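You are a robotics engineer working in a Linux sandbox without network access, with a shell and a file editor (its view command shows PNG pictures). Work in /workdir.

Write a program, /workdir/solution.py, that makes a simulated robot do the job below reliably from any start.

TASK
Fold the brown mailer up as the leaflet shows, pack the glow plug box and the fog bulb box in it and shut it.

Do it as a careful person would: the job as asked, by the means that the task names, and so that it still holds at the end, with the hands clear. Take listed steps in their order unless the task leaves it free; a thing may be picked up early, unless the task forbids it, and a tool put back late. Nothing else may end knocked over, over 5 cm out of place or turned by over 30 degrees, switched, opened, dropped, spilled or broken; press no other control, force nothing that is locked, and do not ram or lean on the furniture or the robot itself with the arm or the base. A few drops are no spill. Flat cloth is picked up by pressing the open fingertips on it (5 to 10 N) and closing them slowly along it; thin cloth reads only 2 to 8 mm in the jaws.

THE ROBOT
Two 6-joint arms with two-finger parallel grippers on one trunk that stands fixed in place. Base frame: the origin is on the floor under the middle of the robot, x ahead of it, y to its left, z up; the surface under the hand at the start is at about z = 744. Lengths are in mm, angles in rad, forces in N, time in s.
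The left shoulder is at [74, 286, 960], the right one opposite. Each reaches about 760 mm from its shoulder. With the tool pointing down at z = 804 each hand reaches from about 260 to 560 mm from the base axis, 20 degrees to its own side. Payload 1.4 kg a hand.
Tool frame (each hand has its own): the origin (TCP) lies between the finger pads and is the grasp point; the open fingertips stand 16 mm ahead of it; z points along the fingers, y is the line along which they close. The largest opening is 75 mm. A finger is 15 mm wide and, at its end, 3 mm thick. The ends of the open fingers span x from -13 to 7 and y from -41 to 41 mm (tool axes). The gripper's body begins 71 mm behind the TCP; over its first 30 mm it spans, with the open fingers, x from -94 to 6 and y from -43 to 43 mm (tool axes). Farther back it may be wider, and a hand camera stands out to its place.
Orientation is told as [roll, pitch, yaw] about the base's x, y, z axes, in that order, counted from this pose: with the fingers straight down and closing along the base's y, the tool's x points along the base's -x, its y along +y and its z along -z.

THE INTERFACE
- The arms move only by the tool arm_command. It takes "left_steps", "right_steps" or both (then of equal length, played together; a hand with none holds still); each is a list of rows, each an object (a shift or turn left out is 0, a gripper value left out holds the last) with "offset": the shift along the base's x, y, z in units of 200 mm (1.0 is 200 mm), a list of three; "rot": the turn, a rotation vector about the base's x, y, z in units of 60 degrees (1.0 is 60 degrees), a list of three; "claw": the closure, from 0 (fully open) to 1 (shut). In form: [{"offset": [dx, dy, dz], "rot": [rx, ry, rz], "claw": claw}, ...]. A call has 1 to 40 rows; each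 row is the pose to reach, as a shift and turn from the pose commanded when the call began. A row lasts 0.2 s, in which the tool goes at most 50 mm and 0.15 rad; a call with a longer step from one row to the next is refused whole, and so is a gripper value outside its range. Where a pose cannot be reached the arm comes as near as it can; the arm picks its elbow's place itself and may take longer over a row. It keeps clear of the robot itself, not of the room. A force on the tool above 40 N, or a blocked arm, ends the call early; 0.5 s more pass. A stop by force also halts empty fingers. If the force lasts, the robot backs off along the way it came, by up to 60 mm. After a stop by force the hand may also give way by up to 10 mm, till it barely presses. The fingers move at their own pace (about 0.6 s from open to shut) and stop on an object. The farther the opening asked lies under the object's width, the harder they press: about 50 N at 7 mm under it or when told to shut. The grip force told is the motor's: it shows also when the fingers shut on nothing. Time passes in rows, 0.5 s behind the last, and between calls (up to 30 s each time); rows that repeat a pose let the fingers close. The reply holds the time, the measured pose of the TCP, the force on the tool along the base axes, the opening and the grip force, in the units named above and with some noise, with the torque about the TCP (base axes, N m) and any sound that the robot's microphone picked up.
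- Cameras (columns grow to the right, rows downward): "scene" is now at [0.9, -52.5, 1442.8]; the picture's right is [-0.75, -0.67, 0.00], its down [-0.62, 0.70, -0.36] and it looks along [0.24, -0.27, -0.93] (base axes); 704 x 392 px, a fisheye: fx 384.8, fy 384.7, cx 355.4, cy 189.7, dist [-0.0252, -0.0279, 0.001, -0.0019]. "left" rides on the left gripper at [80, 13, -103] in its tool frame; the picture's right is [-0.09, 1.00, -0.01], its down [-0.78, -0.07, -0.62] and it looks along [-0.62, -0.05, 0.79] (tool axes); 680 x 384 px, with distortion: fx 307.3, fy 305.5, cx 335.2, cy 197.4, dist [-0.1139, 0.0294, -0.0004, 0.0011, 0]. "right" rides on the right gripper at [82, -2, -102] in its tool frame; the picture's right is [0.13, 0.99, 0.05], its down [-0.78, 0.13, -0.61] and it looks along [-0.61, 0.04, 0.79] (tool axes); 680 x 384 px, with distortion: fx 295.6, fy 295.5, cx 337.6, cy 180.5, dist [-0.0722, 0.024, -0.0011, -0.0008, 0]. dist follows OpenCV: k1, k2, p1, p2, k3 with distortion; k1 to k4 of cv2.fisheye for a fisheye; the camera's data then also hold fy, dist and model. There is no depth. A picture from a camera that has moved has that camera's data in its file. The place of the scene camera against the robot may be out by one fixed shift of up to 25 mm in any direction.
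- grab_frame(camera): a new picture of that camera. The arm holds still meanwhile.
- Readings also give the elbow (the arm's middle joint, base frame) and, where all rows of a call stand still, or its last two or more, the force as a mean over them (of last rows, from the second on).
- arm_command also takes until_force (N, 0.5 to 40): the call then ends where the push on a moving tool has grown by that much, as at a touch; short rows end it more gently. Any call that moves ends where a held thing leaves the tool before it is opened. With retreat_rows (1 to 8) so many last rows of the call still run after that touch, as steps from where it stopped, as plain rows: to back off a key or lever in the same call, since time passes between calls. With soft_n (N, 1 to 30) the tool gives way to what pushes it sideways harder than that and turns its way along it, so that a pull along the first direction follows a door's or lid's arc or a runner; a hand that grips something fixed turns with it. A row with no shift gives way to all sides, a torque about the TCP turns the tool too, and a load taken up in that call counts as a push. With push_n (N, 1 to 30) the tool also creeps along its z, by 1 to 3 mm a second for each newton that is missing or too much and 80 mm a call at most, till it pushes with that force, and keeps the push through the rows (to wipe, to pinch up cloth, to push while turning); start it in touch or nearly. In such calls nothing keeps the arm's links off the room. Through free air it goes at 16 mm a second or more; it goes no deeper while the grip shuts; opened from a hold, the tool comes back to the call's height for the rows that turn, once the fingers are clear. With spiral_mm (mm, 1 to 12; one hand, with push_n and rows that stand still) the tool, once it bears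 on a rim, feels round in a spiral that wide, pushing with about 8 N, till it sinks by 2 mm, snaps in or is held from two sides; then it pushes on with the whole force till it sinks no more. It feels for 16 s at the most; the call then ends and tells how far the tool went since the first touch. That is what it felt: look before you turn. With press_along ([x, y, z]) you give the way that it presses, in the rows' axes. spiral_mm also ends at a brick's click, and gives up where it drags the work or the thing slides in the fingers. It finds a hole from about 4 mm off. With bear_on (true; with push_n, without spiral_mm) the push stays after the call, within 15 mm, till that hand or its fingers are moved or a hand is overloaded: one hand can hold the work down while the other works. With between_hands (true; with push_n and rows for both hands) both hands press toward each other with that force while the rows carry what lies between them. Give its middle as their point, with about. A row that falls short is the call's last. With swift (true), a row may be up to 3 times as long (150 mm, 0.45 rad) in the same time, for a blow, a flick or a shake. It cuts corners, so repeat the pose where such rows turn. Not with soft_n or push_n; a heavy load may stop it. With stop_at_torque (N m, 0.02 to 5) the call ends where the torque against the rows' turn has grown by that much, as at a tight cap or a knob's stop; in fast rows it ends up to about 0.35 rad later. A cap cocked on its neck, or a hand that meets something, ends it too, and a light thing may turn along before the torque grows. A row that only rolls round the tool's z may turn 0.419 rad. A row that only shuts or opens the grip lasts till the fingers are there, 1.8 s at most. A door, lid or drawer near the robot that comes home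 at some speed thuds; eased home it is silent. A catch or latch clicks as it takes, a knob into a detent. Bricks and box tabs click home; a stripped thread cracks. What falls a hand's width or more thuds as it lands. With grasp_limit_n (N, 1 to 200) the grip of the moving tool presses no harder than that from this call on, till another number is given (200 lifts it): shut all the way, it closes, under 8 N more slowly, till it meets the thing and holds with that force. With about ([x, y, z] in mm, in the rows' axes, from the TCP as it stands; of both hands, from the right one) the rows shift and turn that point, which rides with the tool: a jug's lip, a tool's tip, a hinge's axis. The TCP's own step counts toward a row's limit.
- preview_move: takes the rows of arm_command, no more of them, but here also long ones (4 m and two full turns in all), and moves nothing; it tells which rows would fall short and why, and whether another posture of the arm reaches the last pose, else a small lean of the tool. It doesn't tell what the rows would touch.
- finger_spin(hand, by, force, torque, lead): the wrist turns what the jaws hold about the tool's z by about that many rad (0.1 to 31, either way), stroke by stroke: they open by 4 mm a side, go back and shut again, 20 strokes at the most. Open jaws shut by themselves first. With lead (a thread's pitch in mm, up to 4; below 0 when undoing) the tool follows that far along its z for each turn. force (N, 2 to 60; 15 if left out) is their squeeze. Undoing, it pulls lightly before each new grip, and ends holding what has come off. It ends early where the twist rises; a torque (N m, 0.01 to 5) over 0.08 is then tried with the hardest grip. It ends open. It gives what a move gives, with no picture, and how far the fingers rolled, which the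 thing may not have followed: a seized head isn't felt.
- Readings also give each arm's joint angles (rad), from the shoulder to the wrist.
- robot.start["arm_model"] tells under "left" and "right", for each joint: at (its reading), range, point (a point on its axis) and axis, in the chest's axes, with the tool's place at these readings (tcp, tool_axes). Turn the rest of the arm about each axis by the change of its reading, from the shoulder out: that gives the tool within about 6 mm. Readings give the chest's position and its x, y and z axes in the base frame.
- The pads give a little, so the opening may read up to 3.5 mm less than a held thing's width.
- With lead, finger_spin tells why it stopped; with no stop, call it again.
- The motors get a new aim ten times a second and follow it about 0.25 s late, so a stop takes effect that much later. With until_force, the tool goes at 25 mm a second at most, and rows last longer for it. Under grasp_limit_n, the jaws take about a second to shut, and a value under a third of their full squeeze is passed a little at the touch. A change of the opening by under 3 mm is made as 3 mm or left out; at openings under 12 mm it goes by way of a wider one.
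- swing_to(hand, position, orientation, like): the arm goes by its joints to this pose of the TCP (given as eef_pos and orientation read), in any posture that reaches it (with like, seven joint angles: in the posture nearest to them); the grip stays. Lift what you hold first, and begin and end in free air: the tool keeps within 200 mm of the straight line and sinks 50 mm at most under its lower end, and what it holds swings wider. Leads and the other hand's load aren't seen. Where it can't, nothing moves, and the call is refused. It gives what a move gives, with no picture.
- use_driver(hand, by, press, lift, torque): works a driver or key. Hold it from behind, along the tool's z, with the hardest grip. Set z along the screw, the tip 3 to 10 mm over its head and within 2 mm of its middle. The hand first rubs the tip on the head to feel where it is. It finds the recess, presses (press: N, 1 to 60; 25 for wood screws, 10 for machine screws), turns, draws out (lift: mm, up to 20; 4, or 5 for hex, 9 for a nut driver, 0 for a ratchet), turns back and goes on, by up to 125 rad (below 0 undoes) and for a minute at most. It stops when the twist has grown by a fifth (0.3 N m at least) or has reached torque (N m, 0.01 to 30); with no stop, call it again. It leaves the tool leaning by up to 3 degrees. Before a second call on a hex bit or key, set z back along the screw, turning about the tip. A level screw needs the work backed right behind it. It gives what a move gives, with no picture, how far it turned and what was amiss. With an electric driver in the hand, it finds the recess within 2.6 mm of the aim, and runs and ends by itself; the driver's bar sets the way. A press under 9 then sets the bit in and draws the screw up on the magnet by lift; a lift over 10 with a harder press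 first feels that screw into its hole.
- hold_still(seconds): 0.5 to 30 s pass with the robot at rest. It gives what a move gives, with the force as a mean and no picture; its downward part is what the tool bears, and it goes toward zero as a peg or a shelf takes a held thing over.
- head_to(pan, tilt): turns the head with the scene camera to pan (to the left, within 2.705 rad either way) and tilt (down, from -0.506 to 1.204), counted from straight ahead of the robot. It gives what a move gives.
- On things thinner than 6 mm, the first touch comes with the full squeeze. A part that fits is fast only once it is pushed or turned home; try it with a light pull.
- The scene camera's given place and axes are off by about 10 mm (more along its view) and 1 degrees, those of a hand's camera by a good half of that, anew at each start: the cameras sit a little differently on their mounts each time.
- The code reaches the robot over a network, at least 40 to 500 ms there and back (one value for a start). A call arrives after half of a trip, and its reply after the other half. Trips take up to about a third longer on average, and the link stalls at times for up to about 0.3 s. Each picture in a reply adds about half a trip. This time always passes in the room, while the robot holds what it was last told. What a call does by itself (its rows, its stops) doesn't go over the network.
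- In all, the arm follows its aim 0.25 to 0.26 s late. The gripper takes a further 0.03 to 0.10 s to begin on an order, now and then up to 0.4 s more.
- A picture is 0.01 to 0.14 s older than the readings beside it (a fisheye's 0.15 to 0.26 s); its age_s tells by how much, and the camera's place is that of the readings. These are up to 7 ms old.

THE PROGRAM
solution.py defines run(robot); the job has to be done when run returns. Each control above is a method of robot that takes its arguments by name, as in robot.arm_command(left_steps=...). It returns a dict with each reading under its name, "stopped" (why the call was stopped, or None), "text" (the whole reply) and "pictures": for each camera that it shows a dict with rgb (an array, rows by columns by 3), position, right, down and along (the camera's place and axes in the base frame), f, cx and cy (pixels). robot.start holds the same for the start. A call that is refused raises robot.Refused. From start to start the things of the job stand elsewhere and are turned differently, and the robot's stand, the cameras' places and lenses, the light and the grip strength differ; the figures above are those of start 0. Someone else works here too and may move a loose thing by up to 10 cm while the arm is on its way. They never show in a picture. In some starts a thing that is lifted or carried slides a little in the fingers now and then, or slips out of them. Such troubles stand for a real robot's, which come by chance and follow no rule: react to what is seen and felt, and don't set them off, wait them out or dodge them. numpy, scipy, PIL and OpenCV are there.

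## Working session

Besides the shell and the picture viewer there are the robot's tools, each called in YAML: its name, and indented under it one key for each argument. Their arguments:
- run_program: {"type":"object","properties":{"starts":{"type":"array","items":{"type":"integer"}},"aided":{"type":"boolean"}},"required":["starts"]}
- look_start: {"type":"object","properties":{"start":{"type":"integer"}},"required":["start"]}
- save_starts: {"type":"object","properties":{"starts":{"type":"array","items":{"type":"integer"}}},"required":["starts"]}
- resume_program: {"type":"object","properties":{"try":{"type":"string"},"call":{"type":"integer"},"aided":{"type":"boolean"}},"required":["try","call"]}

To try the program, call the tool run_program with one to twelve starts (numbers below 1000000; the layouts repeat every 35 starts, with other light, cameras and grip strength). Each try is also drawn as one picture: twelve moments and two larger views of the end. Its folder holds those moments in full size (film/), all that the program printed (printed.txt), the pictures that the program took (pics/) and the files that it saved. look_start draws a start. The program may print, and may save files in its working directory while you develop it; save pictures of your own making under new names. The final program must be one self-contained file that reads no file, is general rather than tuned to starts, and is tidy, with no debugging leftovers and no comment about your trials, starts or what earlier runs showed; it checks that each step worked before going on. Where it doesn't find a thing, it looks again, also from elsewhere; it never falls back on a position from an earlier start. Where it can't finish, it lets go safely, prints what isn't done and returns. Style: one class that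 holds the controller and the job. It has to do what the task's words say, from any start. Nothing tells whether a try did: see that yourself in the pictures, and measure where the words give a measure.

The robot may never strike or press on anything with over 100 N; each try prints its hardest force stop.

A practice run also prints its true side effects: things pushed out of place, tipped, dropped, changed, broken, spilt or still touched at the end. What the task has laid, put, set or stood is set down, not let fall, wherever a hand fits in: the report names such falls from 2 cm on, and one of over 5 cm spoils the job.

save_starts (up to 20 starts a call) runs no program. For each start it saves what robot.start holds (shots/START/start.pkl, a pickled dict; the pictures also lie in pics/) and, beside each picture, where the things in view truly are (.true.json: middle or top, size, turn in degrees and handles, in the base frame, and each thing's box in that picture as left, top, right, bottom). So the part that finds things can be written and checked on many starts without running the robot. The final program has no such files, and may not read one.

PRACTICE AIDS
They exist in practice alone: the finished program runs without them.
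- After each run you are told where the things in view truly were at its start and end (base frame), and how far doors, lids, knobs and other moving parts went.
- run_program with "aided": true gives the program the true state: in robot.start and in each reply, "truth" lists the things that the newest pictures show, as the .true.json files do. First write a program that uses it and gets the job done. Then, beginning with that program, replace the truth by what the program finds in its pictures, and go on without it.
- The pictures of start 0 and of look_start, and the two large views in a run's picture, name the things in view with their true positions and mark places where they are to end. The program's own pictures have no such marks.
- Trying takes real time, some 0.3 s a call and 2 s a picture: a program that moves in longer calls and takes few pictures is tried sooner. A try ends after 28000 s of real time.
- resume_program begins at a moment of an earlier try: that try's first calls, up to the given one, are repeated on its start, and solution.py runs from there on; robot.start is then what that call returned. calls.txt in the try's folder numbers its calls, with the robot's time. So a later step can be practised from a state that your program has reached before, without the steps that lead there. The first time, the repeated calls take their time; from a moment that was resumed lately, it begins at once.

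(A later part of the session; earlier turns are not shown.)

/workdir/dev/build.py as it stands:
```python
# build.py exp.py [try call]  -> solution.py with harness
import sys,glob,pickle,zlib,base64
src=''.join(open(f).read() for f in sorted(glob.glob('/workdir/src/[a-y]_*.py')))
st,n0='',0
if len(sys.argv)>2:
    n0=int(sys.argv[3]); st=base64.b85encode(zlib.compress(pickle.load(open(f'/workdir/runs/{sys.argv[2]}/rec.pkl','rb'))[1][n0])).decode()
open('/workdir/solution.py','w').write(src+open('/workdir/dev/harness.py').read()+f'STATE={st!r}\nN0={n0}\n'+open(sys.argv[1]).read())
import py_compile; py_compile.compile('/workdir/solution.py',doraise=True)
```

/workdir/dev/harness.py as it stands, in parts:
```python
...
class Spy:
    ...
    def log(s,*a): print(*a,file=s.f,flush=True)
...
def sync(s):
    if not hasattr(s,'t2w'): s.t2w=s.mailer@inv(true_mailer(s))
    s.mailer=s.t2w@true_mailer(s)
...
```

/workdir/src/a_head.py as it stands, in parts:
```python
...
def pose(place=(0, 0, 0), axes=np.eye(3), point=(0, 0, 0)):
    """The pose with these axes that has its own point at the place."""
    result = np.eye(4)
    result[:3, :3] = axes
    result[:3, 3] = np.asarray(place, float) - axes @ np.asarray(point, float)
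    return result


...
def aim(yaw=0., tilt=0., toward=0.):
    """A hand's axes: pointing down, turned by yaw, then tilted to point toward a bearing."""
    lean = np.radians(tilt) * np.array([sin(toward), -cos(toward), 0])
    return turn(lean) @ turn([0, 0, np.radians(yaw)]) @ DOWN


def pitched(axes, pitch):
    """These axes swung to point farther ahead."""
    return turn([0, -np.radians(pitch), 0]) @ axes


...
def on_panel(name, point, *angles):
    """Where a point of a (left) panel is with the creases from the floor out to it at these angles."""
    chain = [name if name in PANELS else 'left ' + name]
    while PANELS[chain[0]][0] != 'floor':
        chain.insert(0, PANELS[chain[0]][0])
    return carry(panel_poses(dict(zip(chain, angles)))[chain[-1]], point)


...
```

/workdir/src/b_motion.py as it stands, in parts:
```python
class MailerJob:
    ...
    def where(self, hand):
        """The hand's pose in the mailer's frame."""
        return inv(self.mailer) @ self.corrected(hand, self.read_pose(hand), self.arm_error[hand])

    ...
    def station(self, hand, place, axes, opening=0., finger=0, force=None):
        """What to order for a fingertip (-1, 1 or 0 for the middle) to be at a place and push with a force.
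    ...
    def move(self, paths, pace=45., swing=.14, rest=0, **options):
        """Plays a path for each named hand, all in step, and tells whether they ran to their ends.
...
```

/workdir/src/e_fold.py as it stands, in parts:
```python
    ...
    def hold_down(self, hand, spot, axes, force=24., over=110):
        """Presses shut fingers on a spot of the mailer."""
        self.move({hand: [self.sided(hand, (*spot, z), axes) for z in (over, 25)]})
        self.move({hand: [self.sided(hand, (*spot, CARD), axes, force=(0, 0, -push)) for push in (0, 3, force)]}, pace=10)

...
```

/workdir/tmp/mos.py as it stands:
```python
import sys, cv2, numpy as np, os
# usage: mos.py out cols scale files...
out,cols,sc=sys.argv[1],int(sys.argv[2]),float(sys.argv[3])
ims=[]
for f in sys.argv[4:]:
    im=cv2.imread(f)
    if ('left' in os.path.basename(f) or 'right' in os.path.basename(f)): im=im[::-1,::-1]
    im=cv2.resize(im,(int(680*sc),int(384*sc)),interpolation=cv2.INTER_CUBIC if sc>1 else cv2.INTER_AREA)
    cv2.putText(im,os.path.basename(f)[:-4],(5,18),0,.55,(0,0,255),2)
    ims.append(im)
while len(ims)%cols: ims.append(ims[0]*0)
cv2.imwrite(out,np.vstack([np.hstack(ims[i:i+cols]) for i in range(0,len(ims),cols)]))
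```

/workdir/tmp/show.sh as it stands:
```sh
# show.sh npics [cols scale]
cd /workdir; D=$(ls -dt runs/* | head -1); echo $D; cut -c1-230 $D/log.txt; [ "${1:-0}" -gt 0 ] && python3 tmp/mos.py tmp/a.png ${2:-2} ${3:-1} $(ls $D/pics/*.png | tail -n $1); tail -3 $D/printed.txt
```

resume_program:
  try: "027_start10"
  call: 74
  aided: true

```text
start 10: the program ran to its end; ended at 205 s after 36 calls; force stops 0; side effects: none; picture: runs/038_start10/film.png
truly, at the start (base frame, mm): brown mailer middle [429.0, -73.0, 749.0], turned -90.0 degrees; glow plug box middle [341.0, -331.0, 760.0], turned 115.0 degrees; brown mailer inside top [433.0, -73.0, 751.0], turned -90.0 degrees; fog bulb box middle [407.0, 386.0, 761.0], turned -118.0 degrees; brown mailer right front ear middle [348.0, -193.0, 749.0], turned to -0.0 degrees (shut 90.0, open 0.0); brown mailer left front ear middle [347.0, 46.0, 749.0], turned to -0.0 degrees (shut 90.0, open 0.0); brown mailer right outer wall middle [430.0, -198.0, 749.0], turned to -0.0 degrees (shut 90.0, open 0.0); brown mailer right wall top middle [430.0, -228.0, 749.0], turned to 0.0 degrees (shut 90.0, open 0.0); brown mailer right inner wall middle [430.0, -258.0, 749.0], turned to 0.0 degrees (shut 90.0, open 0.0); brown mailer left inner wall middle [429.0, 111.0, 749.0], turned to 0.0 degrees (shut 90.0, open 0.0); brown mailer left wall top middle [429.0, 81.0, 749.0], turned to 0.0 degrees (shut 90.0, open 0.0); brown mailer left outer wall middle [429.0, 52.0, 749.0], turned to -0.0 degrees (shut 90.0, open 0.0); brown mailer front wall middle [347.0, -74.0, 749.0], turned to 0.0 degrees (shut 90.0, open 0.0); brown mailer right back ear middle [511.0, -193.0, 749.0], turned to 0.0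 degrees (shut 90.0, open 0.0); brown mailer left back ear middle [511.0, 46.0, 749.0], turned to 0.0 degrees (shut 90.0, open 0.0); brown mailer back wall middle [512.0, -73.0, 749.0], turned to -0.0 degrees (shut 90.0, open 0.0)
truly, at the end (base frame, mm): brown mailer middle [375.0, 6.0, 749.0], turned -55.0 degrees; glow plug box middle [341.0, -331.0, 760.0], turned 115.0 degrees; brown mailer inside top [378.0, 8.0, 751.0], turned -55.0 degrees; fog bulb box middle [407.0, 386.0, 761.0], turned -118.0 degrees; brown mailer left inner wall middle [269.0, 156.0, 750.0], turned to 0.0 degrees (shut 90.0, open 0.0); brown mailer left back ear middle [373.0, 151.0, 749.0], turned to 0.0 degrees (shut 90.0, open 0.0); brown mailer right front ear middle [386.0, -123.0, 780.0], turned to 49.5 degrees (shut 90.0, open 0.0); brown mailer left wall top middle [286.0, 132.0, 749.0], turned to 0.4 degrees (shut 90.0, open 0.0); brown mailer left lid wing middle [449.0, 189.0, 749.0], turned to 0.0 degrees (shut 90.0, open 0.0); brown mailer left outer wall middle [303.0, 108.0, 749.0], turned to 0.0 degrees (shut 90.0, open 0.0); brown mailer right inner wall middle [482.0, -144.0, 750.0], turned to -0.0 degrees (shut 90.0, open 0.0); brown mailer right wall top middle [465.0, -120.0, 749.0], turned to 0.1 degrees (shut 90.0, open 0.0); brown mailer left front ear middle [243.0, 59.0, 764.0], turned to 0.0 degrees (shut 90.0, open 0.0); brown mailer right outer wall middle [448.0, -96.0, 749.0], turned to 0.0 degrees (shut 90.0, open 0.0); brown mailer front wall middle [312.0, -39.0, 765.0], turned to 35.9 degrees (shut 90.0, open 0.0); brown mailer back wall middle [443.0, 54.0, 749.0], turned to 0.2 degrees (shut 90.0, open 0.0)
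truly, parts that move: brown mailer right front ear turns from 90 (shut) to 0 (open) degrees: -0 at the start, -0 to 90.4 on the way, 49.5 at the end; brown mailer left front ear turns from 90 (shut) to 0 (open) degrees: -0 at the start, -0 to -0 on the way, 0 at the end; brown mailer right outer wall turns from 90 (shut) to 0 (open) degrees: -0 at the start, -0 to 0.1 on the way, 0 at the end; brown mailer right wall top turns from 90 (shut) to 0 (open) degrees: 0 at the start, 0 to 0.1 on the way, 0.1 at the end; brown mailer right inner wall turns from 90 (shut) to 0 (open) degrees: 0 at the start, 0 to 0 on the way, -0 at the end; brown mailer left inner wall turns from 90 (shut) to 0 (open) degrees: 0 at the start, 0 to 0 on the way, 0 at the end; brown mailer left wall top turns from 90 (shut) to 0 (open) degrees: 0 at the start, 0 to 0.4 on the way, 0.4 at the end; brown mailer left outer wall turns from 90 (shut) to 0 (open) degrees: -0 at the start, -0 to -0 on the way, 0 at the end
```

```bash
cd /workdir && sh tmp/show.sh 2 2 .8
```

```text
runs/038_start10
76 l(29 130 120) e(-2.0 -1.2 -0.1) F(-3 0 0) w0 r(28 -130 120) e(3.5 2.0 0.8) F(-3 -2 -0) w0 M(-8 -1 2|-0/0) 
77 l(89 120 33) e(-5.5 -0.8 1.9) F(-2 -0 1) w0 r(-31 -120 33) e(-9.7 -1.5 1.4) F(2 1 -1) w0 M(-8 -1 2|-0/0) 
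78 l(53 136 0) e(15.2 -7.3 2.9) F(6 1 14) w0 r(42 -141 -3) e(-25.8 4.1 5.8) F(-7 -1 9) w0 M(7 -9 2|12/0) 
79 l(68 128 33) e(0.9 -0.4 -3.6) F(1 0 -1) w0 r(16 -137 33) e(1.4 0.8 -3.8) F(0 0 -1) w0 M(7 -9 2|12/0) 
80 l(125 266 150) e(-1.0 1.0 -1.2) F(3 0 -0) w0 r(-199 -215 150) e(-2.2 0.9 -1.2) F(2 0 1) w0 M(-7 5 2|-3/0) 
82 l(-23 51 27) e(-1.6 7.3 -0.1) F(0 1 0) w0 M(-9 1 2|-0/0) 
83 l(-13 95 -21) e(-12.5 -33.6 20.9) F(1 2 28) w0 M(-9 1 2|-0/0) 
84 r(-81 -126 18) e(-5.9 -0.5 3.0) F(-0 -0 1) w60 M(-9 1 2|-0/0) 
85 r(-80 -126 1) e(-2.5 -1.2 2.0) F(0 -1 4) w60 M(-9 1 2|-0/0) 
86 r(-82 -99 4) e(-1.3 -19.2 -0.4) F(2 -5 5) w60 M(-9 1 2|-0/0) 
87 r(-80 -84 49) e(-2.2 -10.6 -1.8) F(2 -3 1) w60 M(-9 1 2|-0/0) rfe=54
88 r(-86 -92 36) e(0.5 -1.5 -0.4) F(2 -0 0) w25 M(-9 1 2|-0/0) rfe=73
89 r(-89 -96 23) e(-13.9 1.4 -4.9) F(1 -1 -1) w25 M(-9 1 2|-0/0) rfe=77
90 r(-89 -96 23) e(-3.9 0.2 -1.9) F(1 0 -0) w2 M(-9 1 2|-0/0) rfe=90
91 r(-77 -96 33) e(-1.5 -1.2 2.6) F(2 -0 8) w2 M(-6 1 2|2/0) F=28 rfe=90
92 r(-77 -96 33) e(-1.7 -0.5 1.5) F(1 -1 1) w24 M(-6 1 2|2/0) F=16 rfe=78
93 r(-77 -96 88) e(4.1 -0.3 -4.4) F(0 0 -1) w24 M(-6 1 2|2/0) F=16 rfe=50
95 r(-83 -70 15) e(-7.3 -1.7 -0.2) F(-1 0 1) w75 M(-9 1 2|0/0) F=16 rfe=50
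96 r(-1 -73 71) e(-21.9 -1.4 -9.8) F(-7 -4 2) w75 M(-1 4 2|4/0) F=75 rfe=50
97 r(-60 -71 46) e(-1.5 0.3 -2.1) F(2 1 -2) w75 M(-1 4 2|4/0) F=36 rfe=50
98 l(115 265 150) e(-1.0 -3.0 -2.9) F(0 -0 -2) w0 r(-197 -224 150) e(2.8 -0.7 -0.3) F(-2 0 -1) w75 M(-1 4 2|4/0) F=36 rfe=50
100 r(-16 -48 27) e(-6.8 0.0 2.7) F(-1 0 1) w0 M(-8 2 2|0/0) F=36 rfe=50
101 r(-21 -74 -21) e(0.9 23.1 22.6) F(1 0 25) w0 M(-8 2 2|0/0) F=36 rfe=50
102 l(232 54 20) e(-1.9 5.0 1.9) F(0 0 0) w75 M(-8 2 2|0/0) F=36 rfe=50
103 l(233 54 1) e(-0.6 2.4 3.4) F(1 0 5) w75 M(-8 2 2|0/0) F=36 rfe=50
104 l(236 23 7) e(-3.2 17.4 -0.6) F(0 4 6) w75 M(-8 0 2|-1/0) F=36 rfe=50
105 l(93 28 183) e(-3.7 1.4 -4.2) F(2 -2 -1) w75 M(-7 -0 2|-2/0) F=36 rfe=50
106 l(186 27 129) e(2.8 -1.2 1.9) F(-4 0 -2) w75 M(-7 -0 2|-2/0) F=36 rfe=50
107 l(186 57 129) e(-2.1 1.9 -2.6) F(3 -1 -0) w75 M(-7 -0 2|-2/0) F=36 rfe=50
108 l(126 254 150) e(-2.3 2.2 -0.6) F(2 -1 0) w75 M(-7 -0 2|-2/0) F=36 rfe=50
109 r(-220 -211 150) e(0.6 4.1 -0.3) F(2 1 1) w0 M(-7 -0 2|-2/0) F=36 rfe=50
t= 204.8
```

```bash
cd /workdir && cat > tmp/e.py <<'E'
SHOW=[]
class Dev(MailerJob):
    def main(s):
        h='left'; T=s.robot.T; rng=np.random.default_rng(1)
        W=lambda b,p=(234,83,0):on_panel('flap',p,b,.68*b)
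        for i in range(72):
            N,pace,pitch,t,yaw,down=[rng.choice(v) for v in((2,4,6),(3,8,20),(0,5,12),(4,8,12),(-8,0,8),(2,6))]
            if i%6==0:
                s.move({'right':[s.where('right'),pose((0,0,15))@s.where('right')]}); s.sync(); s.hold_down('right',(20,40),aim(5,20,-75),28,25)
            s.sync(); A=lambda p,F=None:s.station(h,p,pitched(aim(yaw,t,-90),pitch),75,1,F)
            s.move({h:[A((234,92,15))]})
            s.move({h:[A((234,90,0)),A((234,90,0),(0,0,-4)),A((234,90,0),(0,0,-4)),A(W(0),(0,-N-1-down*.6,-down)),A(W(0),(0,-N-1,-down*.7))]},pace=8)
            s.move({h:[A(W(b),(0,-N,0)) for b in (4,8,12)]},pace=pace); a=T['back wall']['now']
            log('R',N,pace,pitch,t,yaw,down,a)
            s.move({h:[A(W(12,(234,95,0)))]})
E
cat > tmp/stat.py <<'E'
import sys,glob,os,numpy as np
D=max(glob.glob('runs/*'),key=os.path.getmtime); R=np.array([[float(x) for x in l.split()[1:]] for l in open(D+'/log.txt') if l.startswith('R ')]); ok=R[:,-1]>float(sys.argv[1])
print(D,''.join('01'[int(o)] for o in ok),ok.mean())
for j,n in enumerate(sys.argv[2:]): print(n,*['%g:%d/%d'%(v,ok[R[:,j]==v].sum(),(R[:,j]==v).sum()) for v in np.unique(R[:,j])])
print([l[-150:] for l in open(D+'/log.txt') if '!!' in l or 'Error' in l][:3])
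E
python3 dev/build.py tmp/e.py 038_start10 102
```

```text
(no output)
```

resume_program:
  try: "038_start10"
  call: 102
  aided: true

```text
start 10: the program ran to its end; ended at 844 s after 324 calls; force stops 0; side effects: pk mailer is still touched; picture: runs/039_start10/film.png
truly, at the start (base frame, mm): brown mailer middle [429.0, -73.0, 749.0], turned -90.0 degrees; glow plug box middle [341.0, -331.0, 760.0], turned 115.0 degrees; brown mailer inside top [433.0, -73.0, 751.0], turned -90.0 degrees; fog bulb box middle [407.0, 386.0, 761.0], turned -118.0 degrees; brown mailer right front ear middle [348.0, -193.0, 749.0], turned to -0.0 degrees (shut 90.0, open 0.0); brown mailer left front ear middle [347.0, 46.0, 749.0], turned to -0.0 degrees (shut 90.0, open 0.0); brown mailer right outer wall middle [430.0, -198.0, 749.0], turned to -0.0 degrees (shut 90.0, open 0.0); brown mailer right wall top middle [430.0, -228.0, 749.0], turned to 0.0 degrees (shut 90.0, open 0.0); brown mailer right inner wall middle [430.0, -258.0, 749.0], turned to 0.0 degrees (shut 90.0, open 0.0); brown mailer left inner wall middle [429.0, 111.0, 749.0], turned to 0.0 degrees (shut 90.0, open 0.0); brown mailer left wall top middle [429.0, 81.0, 749.0], turned to 0.0 degrees (shut 90.0, open 0.0); brown mailer left outer wall middle [429.0, 52.0, 749.0], turned to -0.0 degrees (shut 90.0, open 0.0); brown mailer front wall middle [347.0, -74.0, 749.0], turned to 0.0 degrees (shut 90.0, open 0.0); brown mailer right back ear middle [511.0, -193.0, 749.0], turned to 0.0 degrees (shut 90.0, open 0.0); brown mailer left back ear middle [511.0, 46.0, 749.0], turned to 0.0 degrees (shut 90.0, open 0.0); brown mailer back wall middle [512.0, -73.0,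 749.0], turned to -0.0 degrees (shut 90.0, open 0.0)
truly, at the end (base frame, mm): brown mailer middle [436.0, -33.0, 749.0], turned -98.0 degrees; glow plug box middle [341.0, -331.0, 760.0], turned 115.0 degrees; brown mailer inside top [440.0, -33.0, 751.0], turned -98.0 degrees; fog bulb box middle [407.0, 386.0, 761.0], turned -118.0 degrees; brown mailer right outer wall middle [418.0, -156.0, 749.0], turned to 0.2 degrees (shut 90.0, open 0.0); brown mailer back wall middle [518.0, -45.0, 749.0], turned to 0.0 degrees (shut 90.0, open 0.0); brown mailer right back ear middle [500.0, -163.0, 749.0], turned to 0.1 degrees (shut 90.0, open 0.0); brown mailer tuck flap middle [676.0, -67.0, 750.0], turned to -1.0 degrees (shut 90.0, open 0.0); brown mailer left lid wing middle [615.0, 49.0, 750.0], turned to 0.5 degrees (shut 90.0, open 0.0); brown mailer front wall middle [359.0, -22.0, 764.0], turned to 35.0 degrees (shut 90.0, open 0.0); brown mailer right front ear middle [354.0, -133.0, 779.0], turned to 48.9 degrees (shut 90.0, open 0.0); brown mailer lid middle [599.0, -56.0, 750.0], turned to 0.3 degrees (shut 90.0, open 0.0); brown mailer right wall top middle [414.0, -186.0, 749.0], turned to 0.1 degrees (shut 90.0, open 0.0); brown mailer right inner wall middle [410.0, -215.0, 750.0], turned to -0.0 degrees (shut 90.0, open 0.0); mailer leaflet middle [804.0, -28.0, 880.0], turned -91.0 degrees; brown mailer right lid wing middle [585.0, -162.0, 750.0], turned to 0.6 degrees (shut 90.0, open 0.0)
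truly, parts that move: brown mailer right front ear turns from 90 (shut) to 0 (open) degrees: -0 at the start, -0 to 90.4 on the way, 48.9 at the end; brown mailer left front ear turns from 90 (shut) to 0 (open) degrees: -0 at the start, -0 to -0 on the way, 0 at the end; brown mailer right outer wall turns from 90 (shut) to 0 (open) degrees: -0 at the start, -0 to 0.2 on the way, 0.2 at the end; brown mailer right wall top turns from 90 (shut) to 0 (open) degrees: 0 at the start, 0 to 0.1 on the way, 0.1 at the end; brown mailer right inner wall turns from 90 (shut) to 0 (open) degrees: 0 at the start, 0 to 0 on the way, -0 at the end; brown mailer left inner wall turns from 90 (shut) to 0 (open) degrees: 0 at the start, 0 to 0 on the way, 0 at the end; brown mailer left wall top turns from 90 (shut) to 0 (open) degrees: 0 at the start, 0 to 0.4 on the way, 0.4 at the end; brown mailer left outer wall turns from 90 (shut) to 0 (open) degrees: -0 at the start, -0 to 0.1 on the way, 0 at the end
```

```bash
cd /workdir && python3 tmp/stat.py 6 N pace pitch tilt yaw down
```

```text
runs/039_start10 000000011001100100001010000101101000010000000000000000000100000000000000 0.18055555555555555
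N 2:4/28 4:7/23 6:2/21
pace 3:8/25 8:2/19 20:3/28
pitch 0:2/16 5:3/25 12:8/31
tilt 4:3/23 8:8/27 12:2/22
yaw -8:2/21 0:2/19 8:9/32
down 2:6/34 6:7/38
[]
```

```bash
cd /workdir && ls src dev tmp | head -120 && wc src/*.py
```

```text
dev:
base0.py
base1.py
build.py
dry.py
flat.py
geo.py
harness.py
kin.py
kin2.py
rk.py

src:
a_head.py
b_motion.py
c_calib.py
d_slide.py
e_fold.py

tmp:
a.png
b.png
col.py
e.py
e028.py
e029.py
e031.py
e033.py
f_10_10_left.png
f_10_11_right.png
f_10_13_left.png
f_10_14_right.png
f_10_16_left.png
f_10_17_right.png
f_10_19_left.png
f_10_20_right.png
f_10_22_left.png
f_10_23_right.png
f_10_25_left.png
f_10_26_right.png
f_10_28_left.png
f_10_29_right.png
f_10_31_left.png
f_10_32_right.png
f_10_34_left.png
f_10_35_right.png
f_10_37_left.png
f_10_38_right.png
f_10_3_scene.png
f_10_40_left.png
f_10_41_right.png
f_10_43_left.png
f_10_44_right.png
f_10_4_left.png
f_10_5_right.png
f_10_7_left.png
f_10_8_right.png
f_16_10_left.png
f_16_11_right.png
f_16_13_left.png
f_16_14_right.png
f_16_16_left.png
f_16_17_right.png
f_16_19_left.png
f_16_20_right.png
f_16_22_left.png
f_16_23_right.png
f_16_25_left.png
f_16_26_right.png
f_16_28_left.png
f_16_29_right.png
f_16_31_left.png
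f_16_32_right.png
f_16_34_left.png
f_16_35_right.png
f_16_37_left.png
f_16_38_right.png
f_16_3_scene.png
f_16_40_left.png
f_16_41_right.png
f_16_43_left.png
f_16_44_right.png
f_16_4_left.png
f_16_5_right.png
f_16_7_left.png
f_16_8_right.png
f_7_10_left.png
f_7_11_right.png
f_7_13_left.png
f_7_14_right.png
f_7_16_left.png
f_7_17_right.png
f_7_19_left.png
f_7_20_right.png
f_7_22_left.png
f_7_23_right.png
f_7_25_left.png
f_7_26_right.png
f_7_28_left.png
f_7_29_right.png
f_7_31_left.png
f_7_32_right.png
f_7_34_left.png
f_7_35_right.png
f_7_37_left.png
f_7_38_right.png
f_7_3_scene.png
f_7_40_left.png
f_7_41_right.png
f_7_43_left.png
f_7_44_right.png
f_7_4_left.png
f_7_5_right.png
f_7_7_left.png
f_7_8_right.png
f_9_10_left.png
f_9_11_right.png
f_9_13_left.png
f_9_14_right.png
f_9_16_left.png
  292  1890 14092 src/a_head.py
  124   843  6931 src/b_motion.py
   89   565  5138 src/c_calib.py
   21   170  1425 src/d_slide.py
   87   601  4978 src/e_fold.py
  613  4069 32564 total
```

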